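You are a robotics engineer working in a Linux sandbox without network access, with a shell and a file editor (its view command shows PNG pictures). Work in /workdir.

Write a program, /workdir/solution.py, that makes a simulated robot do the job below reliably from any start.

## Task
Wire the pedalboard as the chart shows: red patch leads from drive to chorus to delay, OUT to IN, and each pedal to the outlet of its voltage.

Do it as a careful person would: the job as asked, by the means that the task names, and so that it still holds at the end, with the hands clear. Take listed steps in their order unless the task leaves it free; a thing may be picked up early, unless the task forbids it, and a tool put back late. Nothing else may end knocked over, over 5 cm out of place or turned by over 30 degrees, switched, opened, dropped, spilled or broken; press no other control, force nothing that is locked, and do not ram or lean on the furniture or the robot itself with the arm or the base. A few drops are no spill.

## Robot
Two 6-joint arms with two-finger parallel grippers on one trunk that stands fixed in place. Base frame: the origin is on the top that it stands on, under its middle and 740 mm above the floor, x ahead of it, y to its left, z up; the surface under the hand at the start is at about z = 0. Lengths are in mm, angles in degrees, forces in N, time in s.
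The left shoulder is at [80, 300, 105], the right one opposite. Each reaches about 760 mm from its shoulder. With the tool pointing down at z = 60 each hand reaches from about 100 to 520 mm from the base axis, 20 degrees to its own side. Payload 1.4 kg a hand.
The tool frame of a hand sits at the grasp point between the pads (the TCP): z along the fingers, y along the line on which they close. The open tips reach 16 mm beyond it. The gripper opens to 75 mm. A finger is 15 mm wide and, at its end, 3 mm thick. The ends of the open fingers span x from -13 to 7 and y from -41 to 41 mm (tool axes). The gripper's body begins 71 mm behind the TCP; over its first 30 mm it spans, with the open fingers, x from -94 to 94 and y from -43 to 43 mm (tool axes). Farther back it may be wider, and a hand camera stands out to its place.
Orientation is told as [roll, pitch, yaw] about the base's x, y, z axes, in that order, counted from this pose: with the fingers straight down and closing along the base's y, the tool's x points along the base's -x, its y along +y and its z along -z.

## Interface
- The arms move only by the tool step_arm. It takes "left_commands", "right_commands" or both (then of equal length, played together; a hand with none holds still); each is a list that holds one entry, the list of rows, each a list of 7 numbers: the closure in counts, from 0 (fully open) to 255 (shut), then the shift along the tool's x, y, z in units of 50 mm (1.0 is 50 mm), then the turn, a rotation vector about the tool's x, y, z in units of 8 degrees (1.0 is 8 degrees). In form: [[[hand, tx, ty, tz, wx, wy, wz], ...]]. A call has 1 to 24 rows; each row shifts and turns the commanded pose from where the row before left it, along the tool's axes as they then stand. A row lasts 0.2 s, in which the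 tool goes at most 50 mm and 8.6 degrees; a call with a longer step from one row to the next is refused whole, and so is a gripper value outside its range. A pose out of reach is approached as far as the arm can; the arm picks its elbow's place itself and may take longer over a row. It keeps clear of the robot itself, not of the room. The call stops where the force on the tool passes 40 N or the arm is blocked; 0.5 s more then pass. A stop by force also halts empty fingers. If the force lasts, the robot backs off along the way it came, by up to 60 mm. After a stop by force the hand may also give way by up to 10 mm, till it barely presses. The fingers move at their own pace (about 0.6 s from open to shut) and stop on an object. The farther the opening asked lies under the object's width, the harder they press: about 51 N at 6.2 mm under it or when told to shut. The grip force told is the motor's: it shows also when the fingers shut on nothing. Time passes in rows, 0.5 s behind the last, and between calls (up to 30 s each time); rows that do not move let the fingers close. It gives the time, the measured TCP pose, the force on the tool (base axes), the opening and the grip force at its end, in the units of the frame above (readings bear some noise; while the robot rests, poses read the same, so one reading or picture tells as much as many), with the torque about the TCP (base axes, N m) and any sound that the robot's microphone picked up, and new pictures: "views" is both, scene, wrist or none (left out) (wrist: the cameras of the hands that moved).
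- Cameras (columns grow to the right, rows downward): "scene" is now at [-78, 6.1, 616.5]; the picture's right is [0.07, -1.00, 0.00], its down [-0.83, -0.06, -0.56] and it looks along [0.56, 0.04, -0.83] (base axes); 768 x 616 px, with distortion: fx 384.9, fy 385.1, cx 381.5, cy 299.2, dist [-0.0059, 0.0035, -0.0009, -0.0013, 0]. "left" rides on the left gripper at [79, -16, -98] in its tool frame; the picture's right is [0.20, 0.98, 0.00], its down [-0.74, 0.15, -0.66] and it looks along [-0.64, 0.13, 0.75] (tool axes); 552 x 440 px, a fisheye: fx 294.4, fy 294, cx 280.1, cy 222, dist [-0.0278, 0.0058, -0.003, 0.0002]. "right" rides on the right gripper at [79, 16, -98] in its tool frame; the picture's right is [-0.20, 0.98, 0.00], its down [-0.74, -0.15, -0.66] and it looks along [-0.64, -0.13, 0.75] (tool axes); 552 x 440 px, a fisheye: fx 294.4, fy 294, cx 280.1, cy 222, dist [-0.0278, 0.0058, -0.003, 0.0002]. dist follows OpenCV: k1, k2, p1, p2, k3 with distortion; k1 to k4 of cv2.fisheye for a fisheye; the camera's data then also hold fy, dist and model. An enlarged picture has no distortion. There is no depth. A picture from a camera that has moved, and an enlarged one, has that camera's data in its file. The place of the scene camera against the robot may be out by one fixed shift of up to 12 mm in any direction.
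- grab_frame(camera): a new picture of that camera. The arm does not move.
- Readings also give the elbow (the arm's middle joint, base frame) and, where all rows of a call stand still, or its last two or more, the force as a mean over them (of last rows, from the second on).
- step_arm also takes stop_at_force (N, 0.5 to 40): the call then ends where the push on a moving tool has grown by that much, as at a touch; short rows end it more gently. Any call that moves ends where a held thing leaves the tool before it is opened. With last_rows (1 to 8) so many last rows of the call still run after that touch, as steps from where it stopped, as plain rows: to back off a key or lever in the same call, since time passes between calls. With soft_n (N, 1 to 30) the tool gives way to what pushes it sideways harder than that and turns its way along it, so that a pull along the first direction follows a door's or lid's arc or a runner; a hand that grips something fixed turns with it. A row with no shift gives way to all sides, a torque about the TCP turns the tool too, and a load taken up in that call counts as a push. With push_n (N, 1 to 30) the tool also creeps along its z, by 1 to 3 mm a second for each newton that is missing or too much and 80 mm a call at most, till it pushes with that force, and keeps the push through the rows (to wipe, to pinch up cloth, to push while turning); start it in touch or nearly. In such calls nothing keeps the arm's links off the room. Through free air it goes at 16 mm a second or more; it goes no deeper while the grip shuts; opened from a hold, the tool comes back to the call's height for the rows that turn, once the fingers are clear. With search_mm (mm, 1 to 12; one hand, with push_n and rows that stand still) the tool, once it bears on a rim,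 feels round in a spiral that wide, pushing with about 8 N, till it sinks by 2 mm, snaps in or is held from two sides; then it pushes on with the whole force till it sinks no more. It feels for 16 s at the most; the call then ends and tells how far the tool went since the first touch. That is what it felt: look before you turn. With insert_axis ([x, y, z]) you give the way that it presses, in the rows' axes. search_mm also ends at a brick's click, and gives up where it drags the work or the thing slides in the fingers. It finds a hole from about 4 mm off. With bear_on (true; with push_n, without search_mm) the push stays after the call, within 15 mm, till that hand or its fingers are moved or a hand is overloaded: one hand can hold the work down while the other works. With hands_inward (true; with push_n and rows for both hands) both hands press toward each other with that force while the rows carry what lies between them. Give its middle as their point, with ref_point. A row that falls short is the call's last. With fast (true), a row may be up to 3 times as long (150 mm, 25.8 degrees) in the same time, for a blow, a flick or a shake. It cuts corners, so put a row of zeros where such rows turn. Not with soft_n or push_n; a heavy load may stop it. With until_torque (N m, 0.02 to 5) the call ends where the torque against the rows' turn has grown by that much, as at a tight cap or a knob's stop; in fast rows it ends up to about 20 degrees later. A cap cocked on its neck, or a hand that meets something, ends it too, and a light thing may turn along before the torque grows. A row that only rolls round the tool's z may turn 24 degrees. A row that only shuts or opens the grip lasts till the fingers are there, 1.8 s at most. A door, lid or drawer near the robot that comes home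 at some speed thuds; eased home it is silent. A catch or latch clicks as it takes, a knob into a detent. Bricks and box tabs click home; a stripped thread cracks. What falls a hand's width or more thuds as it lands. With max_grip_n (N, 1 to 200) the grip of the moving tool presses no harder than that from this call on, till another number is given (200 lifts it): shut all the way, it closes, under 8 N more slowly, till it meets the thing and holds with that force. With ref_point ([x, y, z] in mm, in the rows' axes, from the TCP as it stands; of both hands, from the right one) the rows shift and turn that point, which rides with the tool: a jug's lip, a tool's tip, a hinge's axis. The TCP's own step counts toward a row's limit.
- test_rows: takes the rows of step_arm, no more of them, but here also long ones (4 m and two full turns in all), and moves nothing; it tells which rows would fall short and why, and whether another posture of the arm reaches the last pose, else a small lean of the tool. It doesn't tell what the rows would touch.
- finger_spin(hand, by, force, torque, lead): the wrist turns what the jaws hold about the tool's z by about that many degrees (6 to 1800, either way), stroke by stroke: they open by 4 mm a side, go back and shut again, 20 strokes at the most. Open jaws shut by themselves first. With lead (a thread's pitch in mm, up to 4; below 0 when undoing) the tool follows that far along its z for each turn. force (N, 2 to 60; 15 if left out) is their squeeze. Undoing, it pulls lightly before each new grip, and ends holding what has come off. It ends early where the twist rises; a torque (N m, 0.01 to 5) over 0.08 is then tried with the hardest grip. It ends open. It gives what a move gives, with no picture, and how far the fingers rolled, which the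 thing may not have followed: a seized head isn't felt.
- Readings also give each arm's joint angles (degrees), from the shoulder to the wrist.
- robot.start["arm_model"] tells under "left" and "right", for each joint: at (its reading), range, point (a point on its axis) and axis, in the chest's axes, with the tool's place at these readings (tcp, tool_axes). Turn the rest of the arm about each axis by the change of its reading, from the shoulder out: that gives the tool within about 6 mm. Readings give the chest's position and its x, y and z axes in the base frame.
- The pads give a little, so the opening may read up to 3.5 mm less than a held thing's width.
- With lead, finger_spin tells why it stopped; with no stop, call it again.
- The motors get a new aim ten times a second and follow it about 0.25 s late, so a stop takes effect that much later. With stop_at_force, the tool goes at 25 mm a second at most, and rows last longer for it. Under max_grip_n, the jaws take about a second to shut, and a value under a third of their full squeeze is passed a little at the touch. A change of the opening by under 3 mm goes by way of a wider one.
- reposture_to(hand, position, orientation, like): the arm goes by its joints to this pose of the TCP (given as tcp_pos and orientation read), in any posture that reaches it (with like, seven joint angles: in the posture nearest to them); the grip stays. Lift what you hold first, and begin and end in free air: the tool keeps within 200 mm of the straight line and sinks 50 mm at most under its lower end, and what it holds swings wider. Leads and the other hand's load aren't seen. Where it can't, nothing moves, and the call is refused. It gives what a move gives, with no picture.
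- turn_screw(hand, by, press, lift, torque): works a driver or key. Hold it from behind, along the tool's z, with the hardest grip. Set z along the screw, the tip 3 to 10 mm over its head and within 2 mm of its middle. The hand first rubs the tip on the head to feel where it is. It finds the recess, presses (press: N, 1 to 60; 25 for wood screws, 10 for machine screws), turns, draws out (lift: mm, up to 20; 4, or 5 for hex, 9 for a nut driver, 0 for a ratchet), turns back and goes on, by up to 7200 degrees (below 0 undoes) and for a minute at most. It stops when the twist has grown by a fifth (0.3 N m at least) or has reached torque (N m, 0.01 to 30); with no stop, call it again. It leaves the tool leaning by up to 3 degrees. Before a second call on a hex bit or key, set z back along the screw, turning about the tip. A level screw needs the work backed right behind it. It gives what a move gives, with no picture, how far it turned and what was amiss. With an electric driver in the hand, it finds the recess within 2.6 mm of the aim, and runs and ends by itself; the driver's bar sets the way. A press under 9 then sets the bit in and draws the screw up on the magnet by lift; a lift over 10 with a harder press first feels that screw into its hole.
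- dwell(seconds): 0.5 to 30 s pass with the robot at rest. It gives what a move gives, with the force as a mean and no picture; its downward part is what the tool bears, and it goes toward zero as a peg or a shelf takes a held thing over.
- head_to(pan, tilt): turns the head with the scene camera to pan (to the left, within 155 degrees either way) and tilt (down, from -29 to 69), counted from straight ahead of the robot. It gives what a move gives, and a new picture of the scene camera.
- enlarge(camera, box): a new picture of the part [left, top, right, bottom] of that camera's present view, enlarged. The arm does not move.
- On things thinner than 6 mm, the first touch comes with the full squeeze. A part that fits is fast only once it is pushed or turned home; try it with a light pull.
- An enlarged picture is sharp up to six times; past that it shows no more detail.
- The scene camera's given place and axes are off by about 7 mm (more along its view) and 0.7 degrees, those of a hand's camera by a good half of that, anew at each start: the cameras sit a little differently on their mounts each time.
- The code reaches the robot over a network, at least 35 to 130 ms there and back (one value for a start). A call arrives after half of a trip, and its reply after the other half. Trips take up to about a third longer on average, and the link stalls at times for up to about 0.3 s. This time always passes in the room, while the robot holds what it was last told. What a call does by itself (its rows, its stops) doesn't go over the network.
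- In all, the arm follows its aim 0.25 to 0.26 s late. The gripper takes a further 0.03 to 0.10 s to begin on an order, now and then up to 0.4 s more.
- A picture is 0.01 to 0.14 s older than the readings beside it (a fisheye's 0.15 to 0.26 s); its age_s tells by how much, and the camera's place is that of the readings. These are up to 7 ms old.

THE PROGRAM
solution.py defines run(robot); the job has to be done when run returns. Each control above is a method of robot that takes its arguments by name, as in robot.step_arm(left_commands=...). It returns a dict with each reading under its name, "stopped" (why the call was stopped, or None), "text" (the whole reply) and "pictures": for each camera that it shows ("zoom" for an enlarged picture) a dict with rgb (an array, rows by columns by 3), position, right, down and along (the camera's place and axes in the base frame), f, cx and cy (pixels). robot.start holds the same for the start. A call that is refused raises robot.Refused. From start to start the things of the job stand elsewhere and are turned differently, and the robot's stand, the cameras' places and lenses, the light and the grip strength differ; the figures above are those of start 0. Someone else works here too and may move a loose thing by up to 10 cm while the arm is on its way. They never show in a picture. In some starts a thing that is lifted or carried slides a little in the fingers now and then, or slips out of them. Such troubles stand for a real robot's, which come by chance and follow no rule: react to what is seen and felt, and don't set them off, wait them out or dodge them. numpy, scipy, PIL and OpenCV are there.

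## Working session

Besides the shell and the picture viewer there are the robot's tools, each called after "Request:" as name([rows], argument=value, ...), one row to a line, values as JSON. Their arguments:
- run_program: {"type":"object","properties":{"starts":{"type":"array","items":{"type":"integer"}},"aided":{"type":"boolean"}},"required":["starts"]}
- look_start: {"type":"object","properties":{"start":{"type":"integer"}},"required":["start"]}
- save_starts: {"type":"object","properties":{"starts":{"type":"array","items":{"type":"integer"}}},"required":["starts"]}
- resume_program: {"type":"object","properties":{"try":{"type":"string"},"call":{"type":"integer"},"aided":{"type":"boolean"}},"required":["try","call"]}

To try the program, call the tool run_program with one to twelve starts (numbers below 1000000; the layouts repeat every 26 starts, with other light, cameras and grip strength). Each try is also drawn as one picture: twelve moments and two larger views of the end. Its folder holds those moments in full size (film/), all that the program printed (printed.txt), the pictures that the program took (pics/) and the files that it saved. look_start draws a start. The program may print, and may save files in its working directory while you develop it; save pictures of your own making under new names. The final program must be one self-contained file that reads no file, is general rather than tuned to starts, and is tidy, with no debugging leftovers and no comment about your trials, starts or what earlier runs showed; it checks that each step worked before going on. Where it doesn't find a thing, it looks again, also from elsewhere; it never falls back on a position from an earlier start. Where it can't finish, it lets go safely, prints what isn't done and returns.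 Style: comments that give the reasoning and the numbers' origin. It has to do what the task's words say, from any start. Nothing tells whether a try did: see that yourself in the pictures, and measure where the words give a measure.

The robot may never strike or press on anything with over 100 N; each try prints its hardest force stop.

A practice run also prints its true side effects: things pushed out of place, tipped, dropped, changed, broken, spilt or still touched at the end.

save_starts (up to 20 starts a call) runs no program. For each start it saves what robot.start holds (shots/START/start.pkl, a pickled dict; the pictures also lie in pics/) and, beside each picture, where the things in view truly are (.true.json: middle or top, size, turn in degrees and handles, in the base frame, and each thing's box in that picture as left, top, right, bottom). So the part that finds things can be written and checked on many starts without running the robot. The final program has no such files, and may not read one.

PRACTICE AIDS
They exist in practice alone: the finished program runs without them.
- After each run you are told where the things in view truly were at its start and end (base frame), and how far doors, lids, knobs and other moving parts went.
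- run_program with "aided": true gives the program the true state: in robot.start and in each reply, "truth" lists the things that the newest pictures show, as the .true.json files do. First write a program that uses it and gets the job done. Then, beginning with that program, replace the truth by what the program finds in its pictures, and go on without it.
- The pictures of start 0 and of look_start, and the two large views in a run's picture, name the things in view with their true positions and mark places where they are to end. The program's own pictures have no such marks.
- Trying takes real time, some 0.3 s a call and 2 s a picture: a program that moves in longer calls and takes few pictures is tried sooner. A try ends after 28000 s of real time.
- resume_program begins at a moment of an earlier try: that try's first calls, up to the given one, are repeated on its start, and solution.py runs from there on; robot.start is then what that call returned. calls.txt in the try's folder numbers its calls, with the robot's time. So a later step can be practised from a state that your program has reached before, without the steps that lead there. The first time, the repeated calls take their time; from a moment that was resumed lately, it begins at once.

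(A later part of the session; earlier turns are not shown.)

```bash
cd /workdir && cat src/40_plug.py src/50_table.py src/60_bench.py
```

```text
# ---------------------------------------------------------------------------------------------
# Plugs as the hand cameras see them. A plug's pose has its origin at the tip, and x pointing
# the way it goes in. Sizes in mm, measured in enlarged pictures.
# ---------------------------------------------------------------------------------------------
class Kind:
    def __init__(self, name, pin, pin_radius, body, radius, boot_radii, cable_radius, cable, home, grips, forces):
        self.name, self.pin, self.body, self.radius, self.cable_radius = name, pin, body, radius, cable_radius
        self.back, self.length = pin + body, pin + body + 10.0
        self.home = home                          # how deep its tip goes into a socket
        self.grips, self.forces = grips, forces
        self.cable = cable                        # its length between the boots
        # radius against distance from the tip: chamfered pin, body, rubber boot
        self.profile = np.array([(0, pin_radius - 1.3), (1.8, pin_radius), (pin, pin_radius), (pin + 0.2, radius),
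                                 (self.back - 0.3, radius), (self.back, boot_radii[0]),
                                 (self.length, boot_radii[1]), (self.length + 0.1, cable_radius)])

    def radius_at(self, s):
        return np.interp(s, *self.profile.T, left=0)


PATCH = Kind("patch", 30.0, 3.1, 34.0, 6.85, (4.1, 3.15), 2.3, 268.0, 30.0, (56, 60, 54), (12, 14, 16))
BARREL = Kind("power", 10.0, 2.7, 26.0, 5.4, (3.3, 2.4), 1.7, 520.0, 10.0, (36, 38, 34), (10, 12, 14))
CORNER = np.array([6.0, 0.0, 16.0])               # between the fingertips' corners on the camera's side (tool axes)


def plug_pose(tip, yaw):
    return Pose(about(Z, yaw), tip)


def heading(v):
    return np.degrees(np.arctan2(v[1], v[0]))


def outline(kind, eye):
    """The plug's edges as seen from `eye` (in the plug's axes): points, tangents, and weights."""
    u = unit(eye * [0, 1, 1])
    v = np.cross(X, u)
    ring = lambda a: np.cos(a) * u + np.sin(a) * v
    edges = []
    for (s0, r0), (s1, r1) in zip(kind.profile, kind.profile[1:]):
        for s in np.arange(s0 + 0.8, s1, 2.0):    # the flanks
            r = r0 + (r1 - r0) * (s - s0) / (s1 - s0)
            for side in (-1, 1):
                edges.append((*(r * ring(side * np.arccos(r / (eye @ u))) - s * X), *X, 0.6))
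    behind = eye[0] < -kind.length
    for k, arc, weight in ((1, 0, 1.2), (3, 0, 1.0), (4, np.pi, 1.0), (5, 0, 0.7), (6, 0, 0.5)):
        s, r = kind.profile[k]                    # the rims: of each the half that shows as an edge
        for a in arc + (0 if behind else np.pi) + np.linspace(-1.3, 1.3, 13):
            edges.append((*(r * ring(a) - s * X), *ring(a + np.pi / 2), weight))
    edges = np.array(edges)
    ray = edges[:, None, :3] + unit(eye - edges[:, :3])[:, None] * np.arange(0.5, 40, 0.5)[:, None]
    shows = (np.linalg.norm(ray[..., 1:], axis=-1) > kind.radius_at(-ray[..., 0]) - 0.15).all(1)
    return edges[shows, :3], edges[shows, 3:6], edges[shows, 6]


def behind_fingers(points, eye, gap):
    """Which points (tool axes) the fingers hide: each is a wedge that widens away from its tip."""
    ray = points[:, None] + unit(eye - points)[:, None] * np.arange(1, 70, 1.0)[:, None]
    x, y, up = ray[..., 0], np.abs(ray[..., 1]) - gap / 2, CORNER[2] - ray[..., 2]
    return ((up > 0) & (y > 0) & (y < 3 + 0.4 * up) & (x < CORNER[0] + 0.3 * up) & (x > -1 - 0.75 * up)).any(1)


def edge_maps(rgb, px_per_mm):
    """Strength of edges in eight directions, from 0 to 1; brightness and its changes count little."""
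    image = cv2.GaussianBlur(np.log(rgb + 12), (0, 0), max(0.8, 0.12 * px_per_mm))
    gx, gy = (cv2.Sobel(image, cv2.CV_32F, *d) * px_per_mm / 8 for d in ((1, 0), (0, 1)))
    xx, yy, xy = (gx * gx).mean(-1), (gy * gy).mean(-1), (gx * gy).mean(-1)
    maps = []
    for a in np.arange(8) * np.pi / 8:
        c, s = np.cos(a), np.sin(a)
        across = np.sqrt(np.maximum(xx * c * c + 2 * xy * c * s + yy * s * s, 0))
        along = np.sqrt(np.maximum(xx * s * s - 2 * xy * c * s + yy * c * c, 0))
        g = np.maximum(across - along, 0)
        maps.append(g / (g + 0.3))
    return np.array(maps, np.float32)


def fit_plug(view, kind, guess, sigma, tool, gap):
    """The plug's pose that lays its outline on the picture's edges, searched around a guess.
    sigma: the guess's spread along the plug's x, y, z (mm) and in rise and heading (degrees).
    Returns the pose and the mean edge strength along the outline."""
    px_per_mm = view.f / np.linalg.norm(guess.p - view.pose.p)
    sharp = edge_maps(view.rgb, px_per_mm)
    widened = {mm: np.array([cv2.GaussianBlur(cv2.dilate(m, np.ones((2 * round(mm * px_per_mm / 2) + 1,) * 2)),
                                              (0, 0), mm * px_per_mm / 2) for m in sharp]) for mm in (2.4, 1.0, 0.4)}
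    pivot = -(kind.pin + kind.body / 2) * X
    rng, sigma = np.random.default_rng(0), np.array(sigma, float)

    def placed(d):
        R = turn(np.c_[np.zeros(len(d)), -d[:, 3], d[:, 4]])
        return guess.R @ R, guess(pivot + d[:, :3] - R @ pivot)

    def search(mean, cov, maps, count, rounds):
        R, p = placed(mean[None])
        pose = Pose(R[0], p[0])
        points, tangents, weight = outline(kind, pose.inv()(view.pose.p))
        weight = weight * ~behind_fingers((tool.inv() @ pose)(points), tool.inv()(view.pose.p), gap)
        way = view.pixels(pose(points + 0.1 * tangents)) - view.pixels(pose(points))
        bins = np.rint(np.arctan2(way[:, 0], -way[:, 1]) / (np.pi / 8)).astype(int) % 8
        for _ in range(rounds):
            d = rng.multivariate_normal(mean, cov, count)
            R, p = placed(d)
            px = view.pixels(points @ R.transpose(0, 2, 1) + p[:, None])
            ok = view.inside(px)
            u, v = np.moveaxis(np.rint(px * ok[..., None]).astype(int), -1, 0)
            strength = (maps[bins, v, u] * ok) @ weight / max(weight.sum(), 1)
            score = strength - 0.004 * ((d / sigma) ** 2).sum(1)
            order = np.argsort(-score)[:25]
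            mean, cov = d[order].mean(0), 1.5 * np.cov(d[order].T) + np.diag((0.015 * sigma) ** 2)
        return score[order[0]], strength[order[0]], mean, cov

    results = []
    for slide in (0, -1, 1, -2, 2):               # rims can be taken for one another, so start at several places
        mean, cov = slide * 0.8 * sigma * [1, 0, 0, 0, 0], np.diag((sigma * [0.5, 1, 1, 1, 1]) ** 2)
        for maps, count, rounds in ((widened[2.4], 700, 2 * (sigma[1] > 2)), (widened[1.0], 700, 3), (widened[0.4], 300, 3), (sharp, 200, 5)):
            if rounds:
                score, strength, mean, cov = search(mean, cov, maps, count, rounds)
        results.append((score, strength, mean))
    _, strength, mean = max(results, key=lambda r: r[0])
    R, p = placed(mean[None])
    return Pose(R[0], p[0]), strength


def fingertip_shift(view, gap):
    """How far the fingertips show from where they should be, in a picture whose pose is in tool
    axes; their known distance gives the depth. None if they aren't seen against a plain ground."""
    tips = []
    for side in (-1, 1):
        centre = CORNER + side * (gap / 2 + 1.5) * Y      # a tip is 3 mm thick
        out = unit(np.cross(Y, centre - view.pose.p))
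        points = grid(centre, Y, out * np.sign(out[2]), 11, 11, 0.1)
        image = np.nan_to_num(view.sample(points).max(-1))
        dark = image < (np.percentile(image[:30], 5) + np.median(image[-80:])) / 2
        labels = cv2.connectedComponents(dark.astype(np.uint8))[1]
        if not dark[0].any():
            return None
        rows, cols = np.nonzero(labels == np.bincount(labels[0][dark[0]]).argmax())
        end = cols[(rows > rows.max() - 12) & (rows < rows.max() - 4)]
        if rows.max() > len(image) - 5 or not len(end) or np.ptp(end) > 45:
            return None
        tips.append(points[rows.max(), 0] + 0.1 * end.mean() * Y)
    span = tips[1] - tips[0]
    shift = view.pose.p + (np.mean(tips, 0) - view.pose.p) * (gap + 3) / np.linalg.norm(span) - CORNER
    return shift if np.hypot(span[0], span[2]) < 2 and np.linalg.norm(shift) < 14 else None




# ---------------------------------------------------------------------------------------------
# The table from above: where plugs lie, and which cable joins which
# ---------------------------------------------------------------------------------------------
TABLE = grid([-30, -60, 4.0], Y, X, 500, 310, 1.0)        # all that the arms reach, at a cable's top
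LINK = 5.0                                        # mm between the points of a traced cable


def turn_between(a, b):
    return np.abs((a - b + 180) % 360 - 180)


def apart(points, others):
    """Each point's distance to the nearest of the others."""
    return np.linalg.norm(points[:, None] - others, axis=-1).min(1)


def ramp(value, none, full):
    return np.clip((value - none) / (full - none), 0, 1)


def disc(size):
    return cv2.getStructuringElement(cv2.MORPH_ELLIPSE, (size, size))


def cells(points):
    """Row and column of points in a map of TABLE."""
    at = np.rint(np.asarray(points)[..., :2] - TABLE[0, 0, :2]).astype(int)
    return at[..., 0].clip(0, TABLE.shape[0] - 1), at[..., 1].clip(0, TABLE.shape[1] - 1)


def way_of(yaw):
    a = np.radians(yaw)
    return np.stack([np.cos(a), np.sin(a)], -1)


class Lying:
    """A plug on the table, or a stack of them: the middle of its body, its heading, and how well it matched."""

    def __init__(self, kind, middle, yaw, score=1.0):
        self.kind, self.middle, self.yaw, self.score = kind, np.array(middle, float)[..., :2], yaw, score

    def at(self, s):
        """The point of its axis that lies s mm behind the tip."""
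        return self.middle + (self.kind.pin + self.kind.body / 2 - np.asarray(s))[..., None] * way_of(self.yaw)

    @property
    def pose(self):
        return plug_pose(self.at(0) @ [X, Y] + self.kind.radius * Z, self.yaw)


# What a plug looks like from above. Each test names a map, a range behind the tip, some distances
# from the axis (mm), whether the map is high (1) or low (0) there, and how much of the match is
# lost where the worse and the better side fail it. A power plug is known by its outline if it lies
# alone, or by its bright pin, which shows unless it points away from the camera.
BLACK_BODY = [("solid", (12, 34), (0, 2, 3.8), 1, 1, 0), ("solid", (12, 16), (3.5,), 1, 0.5, 0),
              ("solid", (30, 34), (3.5,), 1, 0.4, 0), ("black", (38, 54), (0,), 1, 0.6, 0),
              ("hidden", (12, 34), (0,), 0, 1, 0)]
LOOKS = {
    BARREL: [BLACK_BODY + [("solid", (-8, 2), (0, 3), 0, 0.7, 0), ("solid", (-2, 4), (5.5,), 0, 0.3, 0.3),
                           ("solid", (12, 34), (9,), 0, 0.3, 0.4), ("solid", (41, 51), (6,), 0, 0.3, 0.3)],
             BLACK_BODY + [("metal", (3, 7), (0,), 1, 0.7, 0), ("solid", (1, 7), (0,), 0, 0.6, 0),
                           ("metal", (1, 7), (7,), 0, 0.1, 0.6), ("solid", (12, 34), (8,), 0, 0.04, 0.2),
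                           ("solid", (39, 49), (5.5,), 0, 0.04, 0.1), ("solid", (1, 7), (5,), 0, 0.04, 0.1)]],
    PATCH: [[("red", (66, 84), (0, 1.5), 1, 0.6, 0), ("red", (66, 72), (2.7,), 1, 0.4, 0),
             ("red", (66, 80), (6.5,), 0, 0.15, 0.3), ("red", (4, 60), (0, 3), 0, 1, 0), ("solid", (34, 60), (0, 3), 0, 0.6, 0),
             ("hidden", (20, 60), (0,), 0, 0.6, 0), ("edge", (32, 62), (7,), 1, 0.3, 0.4),
             ("edge", (2, 28), (3.1,), 1, 0.3, 0.4)]]}


class Overhead:
    """Maps of the table's plane, put together from pictures; the earlier ones are the sharper."""

    def __init__(self, views):
        rgb = np.zeros(TABLE.shape, np.float32)
        for view in views[::-1]:
            part = view.sample(TABLE)
            rgb = np.where(np.isnan(part), rgb, part)
        self.rgb = rgb = rgb + 3
        # The bare table is what has the prevailing hue. All else is judged against its local colour.
        tint = np.log(cv2.blur(rgb, (3, 3)) / np.median(rgb[rgb[..., 0] > 3][::7], 0))
        bare = ((np.ptp(tint, axis=-1) < 0.3) & (np.abs(tint[..., 0]) < 0.6)).astype(np.float32)
        table = ((cv2.blur(rgb * bare[..., None], (61, 61)) + 0.01 * rgb[bare > 0][::7].mean(0))
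                 / (cv2.blur(bare, (61, 61))[..., None] + 0.01))
        ratio, hue = rgb / table, np.array([2, 0, -1], np.float32)
        warmth = (rgb @ hue) / (table @ hue)      # about 0.15 on black, grey highlights included, and 0.6 in shadows
        self.maps = {"black": ramp(warmth, 0.62, 0.42),
                     "solid": cv2.morphologyEx(ramp(warmth, 0.5, 0.32), cv2.MORPH_CLOSE, disc(3)),
                     "metal": cv2.dilate(ramp(ratio[..., 2], 0.6, 0.95) * ramp(ratio[..., 2] / ratio[..., 0], 1.05, 1.3), disc(3)),
                     "red": ramp(ratio[..., 0] / ratio[..., 1], 1.45, 1.95) * (ratio[..., 0] > 0.25),
                     "hidden": cv2.dilate(cv2.erode(1 - bare, disc(39)), disc(55)) * (1 - bare)}    # board, robot, unseen
        self.eye = views[0].pose.p
        corners = self.shows_at(np.array(list(itertools.product(*np.transpose(BOARD)))))
        self.board = cv2.fillConvexPoly(0 * bare, cv2.convexHull(np.stack(cells(corners)[::-1], -1)), 1) > 0
        self.maps["hidden"][self.board] = 1
        shade = cv2.GaussianBlur(np.log(rgb.mean(-1)), (0, 0), 0.6)
        self.slope = np.dstack(np.gradient(shade))

    def shows_at(self, points):
        """Where points above the table show in the maps."""
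        return self.eye + (points - self.eye) * (self.eye[2] - TABLE[0, 0, 2]) / (self.eye[2] - points[..., 2:])

    def match(self, kind, middles, yaws):
        """How well plugs with these middles and headings agree with the maps, from 0 to 1."""
        ahead, aside = way_of(yaws)[:, None], way_of(yaws + 90)[:, None]

        def passes(name, span, offsets, high, worse, better):
            s, t = (a.reshape(-1, 1) for a in np.meshgrid(np.arange(span[0], span[1] + 1, 2.0), offsets))
            axis = middles[:, None] + (kind.pin + kind.body / 2 - s) * ahead
            at = cells([axis + t * aside, axis - t * aside])
            if name == "edge":
                value = np.abs((self.slope[at] * aside).sum(-1))
                value = np.minimum((value / (value + 0.04)).mean(-1) / 0.75, 1)
            else:
                value = self.maps[name][at].mean(-1)
            return 1 - np.array([better, worse]) @ np.sort(np.abs(high - value), 0)
        return np.max([np.prod([passes(*test) for test in look], 0) for look in LOOKS[kind]], 0)

    def plugs(self, kind, least=0.5):
        """All that looks like a plug of this kind, the best first."""
        free = self.maps["hidden"] == 0
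        if kind is BARREL:                        # its body is thicker than a cable
            seeds = (cv2.erode(self.maps["solid"], disc(7)) > 0.5) & free
        else:                                     # its boot is red, 22 mm behind the body's middle
            seeds = (cv2.erode(self.maps["red"], disc(3)) > 0.5) & free
< truncated lines 273-304 >
...4, -17, -11, -6, -2.5, 0, 2.5, 6, 11, 17, 24])
        offsets = np.repeat(np.arange(-2, 3.0), 5)[:, None] * way_of(start.yaw + 90)
        at, yaw = start.at(kind.length) + offsets, start.yaw + 180 + np.tile(np.arange(-10, 11.0, 5), 5)
        bend, cost, history = np.zeros(25), np.zeros(25), [(at, np.zeros(25, int))]

        def line_to(index, steps):
            line = []
            for points, parents in history[steps::-1]:
                line.append(points[index])
                index = parents[index]
            return np.array(line[::-1])

        results = [(np.inf, None)] * len(ends)
        for n in range(1, int(1.15 * kind.cable / LINK)):
            parent, change = np.repeat(np.arange(len(at)), len(bends)), np.tile(bends, len(at))
            yaw = yaw[parent] + change
            stride = LINK * way_of(yaw)
            at = at[parent] + stride
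            cost = (cost[parent] + (missing[cells(at)] + missing[cells(at - stride / 2)]) / 2
                    + (change / 40) ** 2 + ((change - bend[parent]) / 40) ** 2)
            order = np.argsort(cost)
            state = np.rint(np.c_[at / 2, yaw % 360 / 8][order]) @ [1e6, 1e3, 1]
            keep = order[np.sort(np.unique(state, return_index=True)[1])[:700]]
            at, yaw, bend, cost = at[keep], yaw[keep], change[keep], cost[keep]
            history.append((at, parent[keep]))
            short = abs(n * LINK / kind.cable - 1)
            for k, end in enumerate(ends if short < 0.2 else []):
                total = (cost + (np.linalg.norm(at - end.at(kind.length), axis=1) / 4) ** 2
                         + (turn_between(yaw, end.yaw) / 25) ** 2 + (short / 0.06) ** 2)
                if total.min() < results[k][0]:
                    results[k] = total.min(), line_to(total.argmin(), n)
        line = line_to(0, int(0.95 * kind.cable / LINK))
        shown = np.cumsum(0.2 - missing[cells(line)])
        return results + [(np.inf, line[:shown.argmax() + 1])]


class End:
    """One plug of a lead: in a socket, or else where it was last seen lying."""

    def __init__(self, kind):
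        self.kind, self.mate, self.socket, self.seen, self.cable = kind, None, None, None, None
        self.places, self.stirred = [], False     # where it lay or should have got to; has it been touched since?
        self.home = False                         # is it known to sit all the way in its socket?
        self.tried = []                           # the moves made with it so far


def identify(overhead, ends, plugged):
    """Tell which of the plugs in sight is which end, by the cables that join them and by where
    the ends were before. `plugged` maps the ends that are in sockets to how they show from above."""
    kind, free = ends[0].kind, [end for end in ends if end not in plugged]
    found = [p for p in overhead.plugs(kind)
             if all(np.linalg.norm(p.middle - q.middle) > 14 or turn_between(p.yaw, q.yaw) > 20
                    for q in plugged.values())][:len(free) + 2]
    anchors = [end.mate for end in free if end.mate in plugged]
    n, starts = len(found), found + [plugged[end] for end in anchors]
    traces = [overhead.traces(kind, start, starts) for start in starts]
    untraced = 14.0                               # clear traces cost 2 to 6; a hidden cable tells nothing
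    joined = np.array([[t[0] for t in row[:-1]] for row in traces]).reshape(len(starts), len(starts))
    joined = np.pad(np.minimum(np.minimum(joined, joined.T), untraced), (0, 1), constant_values=untraced)
    for i, j in np.ndindex(n, n):                 # at a pinch, the two plugs of a lead lie close
        joined[i, j] += min(np.linalg.norm(found[i].middle - found[j].middle) / 30, 3.5)
    # Try every way to share out the plugs; -1 stands for an end that isn't in sight.
    ways = np.array([way for way in itertools.product(range(-1, n), repeat=len(free))
                     if len(set(way) - {-1}) == len(way) - way.count(-1)])
    cost = np.zeros(len(ways))
    for k, end in enumerate(free):
        own = [20 * max(0.88 - p.score, 0) for p in found]
        for i, p in enumerate(found if end.places else []):
            moved = min(np.linalg.norm(p.middle - q.middle) + turn_between(p.yaw, q.yaw) / 4 for q in end.places)
            own[i] += min(moved / 5, 1.5 if end.stirred else 4) + moved / 70
        cost += np.array(own + [9.0])[ways[:, k]]
        if end.mate in plugged:
            cost += joined[ways[:, k], n + anchors.index(end.mate)]
        else:
            cost += joined[ways[:, k], ways[:, free.index(end.mate)]] / 2
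    index = dict(zip(free, ways[cost.argmin()]))
    index.update({end: n + k for k, end in enumerate(anchors)})
    for end, i in index.items():
        j = index[end.mate]
        end.seen, end.cable = starts[i] if i >= 0 else None, None
        if i >= 0:
            end.places, end.stirred = [end.seen], False
            options = [(untraced, traces[i][-1][1], 1)] + [(*traces[i][j], 1), (*traces[j][i], -1)] * int(j >= 0)
            _, line, way = min(options, key=lambda option: option[0])
            end.cable = line[::way]


# ---------------------------------------------------------------------------------------------
# The bench: what is known of the scene, and how it is kept up to date
# ---------------------------------------------------------------------------------------------
def hand_points(opening):
    """Points on the outside of the fingers, the gripper's body, its camera and the wrist (tool axes)."""
    points = [(x, side * (opening / 2 + out), CORNER[2] - up)
              for up in (0, 7, 15, 25, 40, 60) for side in (-1, 1) for out in (0, 3 + 0.4 * up)
              for x in np.linspace(-1 - 0.75 * up, 6 + 0.3 * up, 4)]
    points += itertools.product((-94, -60, -25, 10), (-48, 0, 48), (-71, -130))
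    points += itertools.product((71, 105), (-33, 0, 33), (-88, -122))
    return np.array(points, float)


class Bench:
    def __init__(self, robot):
        self.robot = robot
        self.left, self.right = self.arms = [Arm(robot, side) for side in ("left", "right")]
        self.ends = [End(kind) for kind in [PATCH] * 4 + [BARREL] * 6]
        for k, end in enumerate(self.ends):
            end.mate = self.ends[k ^ 1]
        self.scene = self.overhead = None
        self.labels = []
        self.misses = []                          # where fingers have come down in vain

    @property
    def filled(self):
        return {end.socket: end for end in self.ends if end.socket}

    @property
    def marks(self):
        return [mark for mark in HOLES if mark.socket not in self.filled] + self.labels

    def enlarge_table(self, wide):
        """Three-fold enlargements of the table: left and right in front of the board, and beside it."""
        return [enlarged(self.robot, "scene", wide, wide.pixels(np.array([x, y, 0.0])), np.array([256, 205]))
                for x, y in ((-130, 130), (-130, -280), (110, -370))]

    def find_frame(self):
        """Find the board for the first time, turning the head if it has to. Returns the pictures."""
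        for pan, tilt in ((0, 56), (15, 52), (-15, 52), (0, 45)):
            wide = View(self.robot.head_to(pan=pan, tilt=tilt)["pictures"]["scene"])
            board = find_board(wide)
            if board is None:
                continue
            wide.pose = board.inv() @ wide.told
            coarse_register(wide, [12, 12, 12, 0.8, 0.8, 0.8])
            views = self.enlarge_table(wide)
            if len(register(views[:2], self.marks, [10, 10, 10, 0.5, 0.5, 0.5], (8, 3))) < 6:
                continue
            wide.pose = views[2].pose = views[0].pose
            self.labels = print_marks(views[:2])
            base = wide.pose @ wide.told.inv()    # the robot stands on the same table, so it is level
            board = base.inv()
            for arm in self.arms:
                arm.base = Pose(turn(heading(board.R[:, 0]) * Z), board.p * [1, 1, 0]).inv()
            self.scene = wide
            return views
        raise Setback("the pedalboard isn't in sight")

    def follow_frame(self):
        """The head stands still, so what its pictures show to have changed is the board's slide
        over the table. The frame goes with the board. Returns the pictures, None if it is lost."""
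        wide = View(self.robot.grab_frame(camera="scene")["pictures"]["scene"])
        wide.pose = before = self.scene.pose
        flat = [15, 15, 0.01, 0.001, 0.001, 3]
        for search in (False, True):
            if search:
                wide.pose = self.left.base.inv() @ before
                board = find_board(wide)
                if board is None:
                    return None
                wide.pose = board.inv() @ wide.pose
                coarse_register(wide, [20, 20, 0.01, 0.001, 0.001, 2])
            views = self.enlarge_table(wide)
            if len(register(views[:2], self.marks, flat, (8, 3))) >= 8:
                wide.pose = views[2].pose = views[0].pose
                for arm in self.arms:
                    arm.base = wide.pose @ before.inv() @ arm.base
                self.scene = wide
                return views
        return None

    def look(self):
        """Take the arms out of the way, and find the board and all loose plugs."""
        for arm in self.arms:
            arm.park()
        views = (self.scene and self.follow_frame()) or self.find_frame()
        self.overhead = Overhead(views + [self.scene])
        for kind in (PATCH, BARREL):
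            ends = [end for end in self.ends if end.kind is kind]
            if not all(end.socket for end in ends):
                identify(self.overhead, ends, {end: self.projected(end) for end in ends if end.socket})

    def projected(self, end):
        """Where a plug in a socket shows in the table's plane."""
        kind = end.kind
        boot = self.overhead.shows_at(SOCKETS[end.socket] + (kind.home - kind.length) * X)
        return Lying(kind, boot + (kind.body / 2 + 10) * X, 0.0)

    def depths(self):
        """How deep each plug sits in its socket, by six-fold enlargements; None where it is gone."""
        depths, no_hand = {}, Pose(p=-1000 * Z)
        for name, (y, *_) in BOXES.items():
            ends = [end for socket, end in self.filled.items() if socket[0] == name]
            if ends:
                view = enlarged(self.robot, "scene", self.scene, self.scene.pixels([-20, y, SOCKET_Z]), np.array([128, 103]))
                register([view], self.marks, [0.5, 0.5, 0.5, 0.05, 0.05, 0.05], (2.5,))
            for end in ends:
                home = Pose(p=SOCKETS[end.socket] + MOUTH + end.kind.home * X)
                plug, strength = fit_plug(view, end.kind, home, [5, 0.5, 0.5, 1, 1], no_hand, 0)
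                print("   depth", end.socket, round(strength, 2), plug.minus(home))
                depths[end] = plug.p[0] if strength > 0.17 else None
        return depths

    def sight(self, arm, rough=False):
        """The tool's true pose by the marks that its camera sees; None if they aren't found.
        rough: the arm's model may still be centimetres off, so begin with the boxes' colours."""
        view = arm.view()
        believed = view.pose
        if rough:
            coarse_register(view, [15, 15, 15, 3, 3, 3])
        found = register([view], self.marks, [5, 5, 5, 2, 2, 2] if rough else [3, 3, 3, 1, 1, 1])
        print("   sight", arm.side, len(found), view.pose.minus(believed))
        if len(found) < (8 if rough else 4) or all(mark.socket for _, mark, _ in found):
            return None                           # holes alone could be taken for their neighbours
        return view.pose @ arm.mount.inv()

    def calibrate(self, arm):
        """Look at the board from several postures, to learn the arm's errors. The fingers are
        what stays dark in all these pictures; their tips show where the camera truly sits."""
        out = 1 if arm is self.left else -1
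        arm.opening, brightest, shift = 70, 0, None
        middle = BOXES["chorus" if arm is self.left else "delay"][0]
        for x, aside, z, yaw, pitch in ((-100, 30, 110, 0, 20), (-110, 120, 100, -25, 20), (-170, 70, 90, 10, 5),
                                        (-140, -20, 130, 15, 25), (-190, 110, 90, -10, 0), (-130, 60, 90, -15, 15)):
            try:
                arm.move(tool_pose([x, middle + aside * out, z], yaw * out, pitch), speed=48, rest=2)
            except Setback:
                continue
            tool = self.sight(arm, rough=not arm.sights)
            if tool is not None:
                arm.learn(tool @ arm.mount)
            tips = arm.zoom(arm.pose([CORNER + 40 * Y, CORNER - 40 * Y]))
            tips.rgb = brightest = np.maximum(brightest, tips.rgb)
            tips.pose = arm.mount
            shift = fingertip_shift(tips, arm.gap)
            print("   tips", shift)
            if shift is not None and len(arm.sights) >= 3:
                break
        if shift is not None:
            arm.mount = arm.mount.shifted(-shift)
        arm.refit()
        print("   errors", arm.errors)

    def obstacles(self):
        """Boxes (low corner, high corner) that the hands must keep out of."""
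        boxes = [BOARD,
                 ((175, -220, 0), (400, 220, 320)),               # the chart behind it
                 ((-900, -900, 0), (900, -590, 900))]             # the wall on its right
        for name, (y, half, depth, top, _) in BOXES.items():
            boxes.append(((0, y - half, 0), (depth, y + half, top)))
            if name in PEDALS:                    # knobs and switch
                boxes.append(((22, y - half, 0), (depth, y + half, top + 22)))
        for socket, end in self.filled.items():
            y, r = SOCKETS[socket][1], end.kind.radius
            boxes.append(((end.kind.home - end.kind.length, y - r, 0), (0, y + r, SOCKET_Z + r)))
            if end.kind is PATCH:                 # its stiff cable stands out before it bends
                boxes.append(((-70, y - 2, 0), (0, y + 2, SOCKET_Z)))
        return np.array(boxes, float)

    def elbow_room(self, tool):
        """The least distance of the hand, in a pose or a stack of them, from the head's post and the arms' feet."""
        tool = self.left.base.inv() @ tool
        corners = np.array([CORNER, *itertools.product((-94, 105), (-40, 40), (-110,))])
        points = (corners @ np.swapaxes(tool.R, -1, -2) + tool.p[..., None, :])[..., :2]
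        return np.min([np.linalg.norm(points - axis, axis=-1).min(-1) - radius
                       for axis, radius in (((0, 0), 45), ((60, 300), 65), ((60, -300), 65))], 0)

    def room(self, tool, opening):
        """The least distance between the hand in this pose and an obstacle."""
        points, boxes = tool(hand_points(opening))[:, None], self.obstacles()
        gaps = np.maximum(np.maximum(boxes[:, 0] - points, points - boxes[:, 1]), 0)
        return min(np.linalg.norm(gaps, axis=-1).min(), self.elbow_room(tool) + 10)
```

```bash
cd /workdir && cat src/70_hand.py
```

```text
# ---------------------------------------------------------------------------------------------
# What a hand does with a plug or a cable
# ---------------------------------------------------------------------------------------------
HOVER = 24.0                                      # fingertips over the table for a close look: 10 above a plug
CARRY = 70.0                                      # a carried plug's height: the fingers clear plugged ones by 17
LIFT = 50.0                                       # the least by which an arm must be able to rise from a grip
FLEX = 0.3                                        # mm that the readings run ahead for each newton of push
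FINGER = 22.5                                     # a finger leaning 20 degrees meets a box this far ahead of CORNER


def fingers_at(point, yaw, pitch):
    """The tool's pose with its fingertips' corners at this point."""
    return tool_pose(point, yaw, pitch) @ Pose(p=-CORNER)


def grip_on(kind, s, pitch, reverse=False):
    """A lying plug's pose in tool axes, with the fingertips on the table s mm behind its tip."""
    return fingers_at(np.zeros(3), 180 * reverse, pitch).inv() @ plug_pose([s, 0, kind.radius], 0)


def opening_for(radius):
    return 2 * radius + 10                        # 5 mm a side: twice the error after a close look


def raised(pose, z):
    return Pose(pose.R, pose.p * [1, 1, 0] + z * Z)


def above(arm, tool, z):
    """The pose raised to this height, or as far as the arm reaches there."""
    return next((raised(tool, h) for h in np.arange(z, tool.p[2], -10) if arm.slack(raised(tool, h)) > 1), tool)


def go(arm, *goals, **options):
    """A move through free air."""
    stopped = arm.move(*goals, **options)
    if stopped:
        raise Setback(f"the {arm.side} arm was stopped ({stopped})")
    miss = goals[-1].minus(arm.pose)
    if np.linalg.norm(miss[:3]) > 20 or np.linalg.norm(miss[3:]) > 8:
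        arm.restart()
        raise Setback(f"the {arm.side} arm fell short")


def come_over(arm, tool):
    """Bring the empty hand to just above a pose, from well above the knobs."""
    go(arm, above(arm, tool, 125), tool.shifted(HOVER * Z), speed=45, rest=2)


def check_hold(arm, radius):
    """The pads give, so the opening reads up to 3 mm under the width of what they hold."""
    if not max(0.3, 2 * radius - 3.2) < arm.gap < 2 * radius + 0.5:
        raise Setback(f"the {arm.side} hand holds {arm.gap:.1f} mm instead of {2 * radius:.1f}")


def close_look(arm, kind, guess, sigma):
    """The plug's pose in an enlarged picture of the hand camera."""
    view = arm.zoom(guess([0 * X, -kind.length * X]))
    plug, strength = fit_plug(view, kind, guess, sigma, arm.pose, arm.gap)
    print("   fit", round(strength, 2), guess.R.T @ (plug(-kind.back * X) - guess(-kind.back * X)), guess.R.T @ plug.minus(guess)[3:])
    note("fit", view=view.pose, kind=kind.name, guess=guess, plug=plug, tool=arm.pose, gap=arm.gap, sigma=sigma)
    if strength < 0.3:
        raise Setback(f"the {kind.name} plug isn't where it should be")
    return plug


def find_cable(arm, kind, tool):
    """How far to the side of the fingertips' place a cable lies. Red and black are both dark in
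    green; the best line of a cable's width counts, the nearer the better."""
    centre, step, r = tool(CORNER) + kind.cable_radius * Z, 0.4, kind.cable_radius
    view = arm.zoom(centre + np.outer([-20, 20], tool.R[:, 1]))
    offsets, best = np.arange(-40, 41) * step, (0.35, None)
    for angle in range(-24, 25, 8):
        aside = about(Z, angle) @ tool.R[:, 1]
        green = np.nan_to_num(view.sample(grid(centre, aside, np.cross(Z, aside), 16, 7, step))[..., 1])
        dark = ramp(green / (np.percentile(green, 80) + 1), 0.75, 0.45).mean(0)
        band = np.convolve(dark, np.abs(offsets) < r, "same") * step / (2 * r)
        flanks = np.interp(offsets + np.array([[-2 * r - 1], [2 * r + 1]]), offsets, band)
        score = band - 0.3 * flanks.sum(0) - (offsets / 22) ** 2 - (angle / 80) ** 2
        if score.max() > best[0]:
            best = score.max(), offsets[score.argmax()] * aside
    print("   cable at", best)
    if best[1] is None:
        raise Setback(f"the {kind.name} cable isn't where it should be")
    return best[1]


def let_go(arm):
    """Open just enough and rise straight up."""
    arm.grip(min(arm.gap + 9, OPEN) if arm.opening == 0 else arm.opening)
    tool = arm.pose
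    arm.move(above(arm, tool, tool.p[2] + 20), above(arm, tool, max(tool.p[2] + 25, 120)), speed=30, rest=0)


def pick(arm, end, held, height):
    """Take a lying plug, so that it has the pose `held` in tool axes, and lift it to a height."""
    kind = end.kind
    arm.opening = opening_for(kind.radius)
    come_over(arm, end.seen.pose @ held.inv())
    plug = close_look(arm, kind, end.seen.pose, [5, 5, 2.5, 2, 6])
    middle = plug(-(kind.pin + kind.body / 2) * X)
    lying = Lying(kind, middle, heading(plug.R[:, 0]))
    tool = lying.pose.shifted((middle[2] - kind.radius) * Z) @ held.inv()
    end.stirred = end.mate.stirred = True
    # Aim 1 mm into the table: the soft joints then rest the fingertips on it with a few newtons.
    go(arm, tool.shifted(HOVER * Z), tool.shifted(-Z), speed=12, free=False)
    print("   down", arm.pose.minus(tool), arm.force)
    arm.grip(0)
    check_hold(arm, kind.radius)
    # Near the board it may lie under the deck or a plugged plug, so draw it out low first.
    x, y = lying.at(np.array([0, kind.length])).T
    out = tool.shifted([-max(0, x.max() + 48) * (np.abs(y).min() < BOARD[1][1] and x.min() < 0), 0, 5])
    go(arm, tool.shifted(3 * Z), out, above(arm, out, tool.p[2] + height), speed=22, rest=0)
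    print("   gap", arm.gap)
    check_hold(arm, kind.radius)


def lay(arm, end, held, spot, via=()):
    """Put the held plug down at a spot, without a drop."""
    tool = spot.pose @ held.inv()
    go(arm, *[plug @ held.inv() for plug in via], tool.shifted(LIFT * Z), speed=30, rest=0)
    check_hold(arm, end.kind.radius)
    end.places.append(spot)
    arm.move(tool.shifted(10 * Z), tool, speed=15, free=False)
    let_go(arm)


def tow(arm, end, tool, goal):
    """Pinch a lead's cable and draw it low over the table, so that the plug follows from under
    whatever lies on it. 15 mm clears other cables and plugs."""
    arm.opening = opening_for(end.kind.cable_radius)
    come_over(arm, tool)
    tool = tool.shifted(find_cable(arm, end.kind, tool))
    end.stirred = end.mate.stirred = True
    go(arm, tool.shifted(HOVER * Z), tool.shifted(-1.5 * Z), speed=12, free=False)
    arm.grip(0)
    print("   cable", arm.gap, arm.pose.minus(tool), arm.force)
    check_hold(arm, end.kind.cable_radius)
    go(arm, tool.shifted(15 * Z), goal.shifted(15 * Z), goal.shifted(3 * Z), speed=16, free=False)
    print("   towed", arm.gap, arm.pose.minus(goal), arm.force)
    let_go(arm)


class Plugging:
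    """A plug in the hand on its way into a socket, steered by the hand camera."""

    def __init__(self, bench, arm, end, socket, held):
        self.bench, self.arm, self.end, self.socket, self.held = bench, arm, end, socket, held
        self.kind, self.mouth = end.kind, Pose(p=SOCKETS[socket] + MOUTH)
        self.error = np.zeros(6)                  # the plug's true pose against the arm's model of it

    def tool_at(self, depth, aside=np.zeros(3)):
        return self.mouth.shifted(depth * X + aside).nudged(-self.error) @ self.held.inv()

    def felt(self):
        """The tip's place against the socket's mouth, by the readings."""
        return (self.arm.pose @ self.held).p + self.error[:3] - self.mouth.p

    def seen(self, learn=False):
        """The same by the camera, which also brings the error up to date."""
        arm, tool = self.arm, self.bench.sight(self.arm)
        if tool is None:
            raise Setback("the hand camera doesn't find the board where it was")
        if learn and np.linalg.norm(tool.p - arm.pose.p) < 8:
            arm.learn(tool @ arm.mount)
        self.error = (tool @ self.held).minus(arm.pose @ self.held)
        print("   tip", (tool @ self.held).minus(self.mouth), arm.force, arm.gap)
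        return self.felt()

    def pushing(self, depth, force, speed, aside=np.zeros(3)):
        return self.arm.rows_through(self.tool_at(depth + FLEX * force, aside), speed=speed, push=(force * X, self.held.p))

    def look_at_grip(self):
        """See how the plug really sits in the fingers."""
        arm = self.arm
        check_hold(arm, self.kind.radius)
        self.held = arm.pose.inv() @ close_look(arm, self.kind, arm.pose @ self.held, [3.5, 0.8, 2, 4, 1.5])
        if -self.held.inv()(CORNER)[0] < self.kind.home + FINGER:
            raise Setback("the grip is too near the tip for the plug to go home")

    def approach(self, via, height):
        """Come down before the socket, once the board is seen to be still in its place."""
        go(self.arm, *[plug @ self.held.inv() for plug in via], self.tool_at(-28, (height - SOCKET_Z) * Z), speed=30, rest=2)
        check_hold(self.arm, self.kind.radius)
        self.seen()
        go(self.arm, self.tool_at(-18), rest=2)

    def enter(self):
        """Set the tip in. With 2 N behind it, its chamfer finds the hole from 2.5 mm off; if it
        hasn't clearly, it is rubbed round a small circle with 5 N."""
        arm = self.arm
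        for _ in range(3):
            self.look_at_grip()
            self.seen(learn=True)
            aside = np.zeros(3)
            for _ in range(3):
                go(arm, self.tool_at(-13, aside), self.tool_at(-4, aside), speed=6)
                miss = self.felt() * [0, 1, 1]
                print("   before", self.felt())
                if np.linalg.norm(miss) < 2.0:
                    break
                aside -= 0.8 * miss               # the same approach ends the same way, so aim off
            arm.play(self.pushing(3.5, 2, 3) + arm.still(2))
            print("   entered", self.felt())
            if self.felt()[0] > 3:
                return
            arm.play([row for way in (-Z, Y, Z, -Y, -Z, 0 * Z) for row in self.pushing(4, 5, 1.5, 1.5 * way)] + arm.still(1))
            print("   rubbed", self.felt())
            if self.felt()[0] > 3 + 5 * FLEX:
                return
            go(arm, self.tool_at(-18), speed=8, rest=2, free=False)
        raise Setback(f"the {self.kind.name} plug doesn't enter its socket")

    def press(self):
        """Push till the plug snaps home. The aim sweeps ahead at a steady force, which keeps the
        wrist from bending and jamming the pin. Over 16 N the board would slide."""
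        arm, kind, depth = self.arm, self.kind, self.felt()[0]
        self.end.socket, self.end.seen, self.end.home = self.socket, None, False
        for force in kind.forces:
            stopped = arm.play(self.pushing(depth - 1, force, 4) + self.pushing(kind.home + 1, force, 2.2) + arm.still(1))
            heard = arm.heard
            print("   pushed", force, self.felt(), arm.force, arm.heard, stopped)
            arm.play(self.pushing(min(self.felt()[0] - FLEX * force, kind.home), 0, 4) + arm.still(1))
            if "snap" in heard + arm.heard:
                self.end.home = True
                break
            depth = self.seen()[0]
            if depth > kind.home - 0.7:
                self.end.home = True
                break
            if depth < 2:
                self.end.socket = None
                go(arm, self.tool_at(-18), speed=8, free=False)
                raise Setback(f"the {kind.name} plug stands on the rim")
        let_go(arm)

    def take_again(self, depth):
        """Take hold of a plug that sits part of the way in its socket."""
        arm = self.arm
        arm.opening = opening_for(self.kind.radius)
        come_over(arm, self.tool_at(depth))
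        self.seen()
        plug = close_look(arm, self.kind, self.tool_at(depth) @ self.held, [4, 1, 1, 2, 2])
        tool = plug @ self.held.inv()
        go(arm, tool.shifted(HOVER * Z), tool, speed=12)
        arm.grip(0)
        check_hold(arm, self.kind.radius)
```

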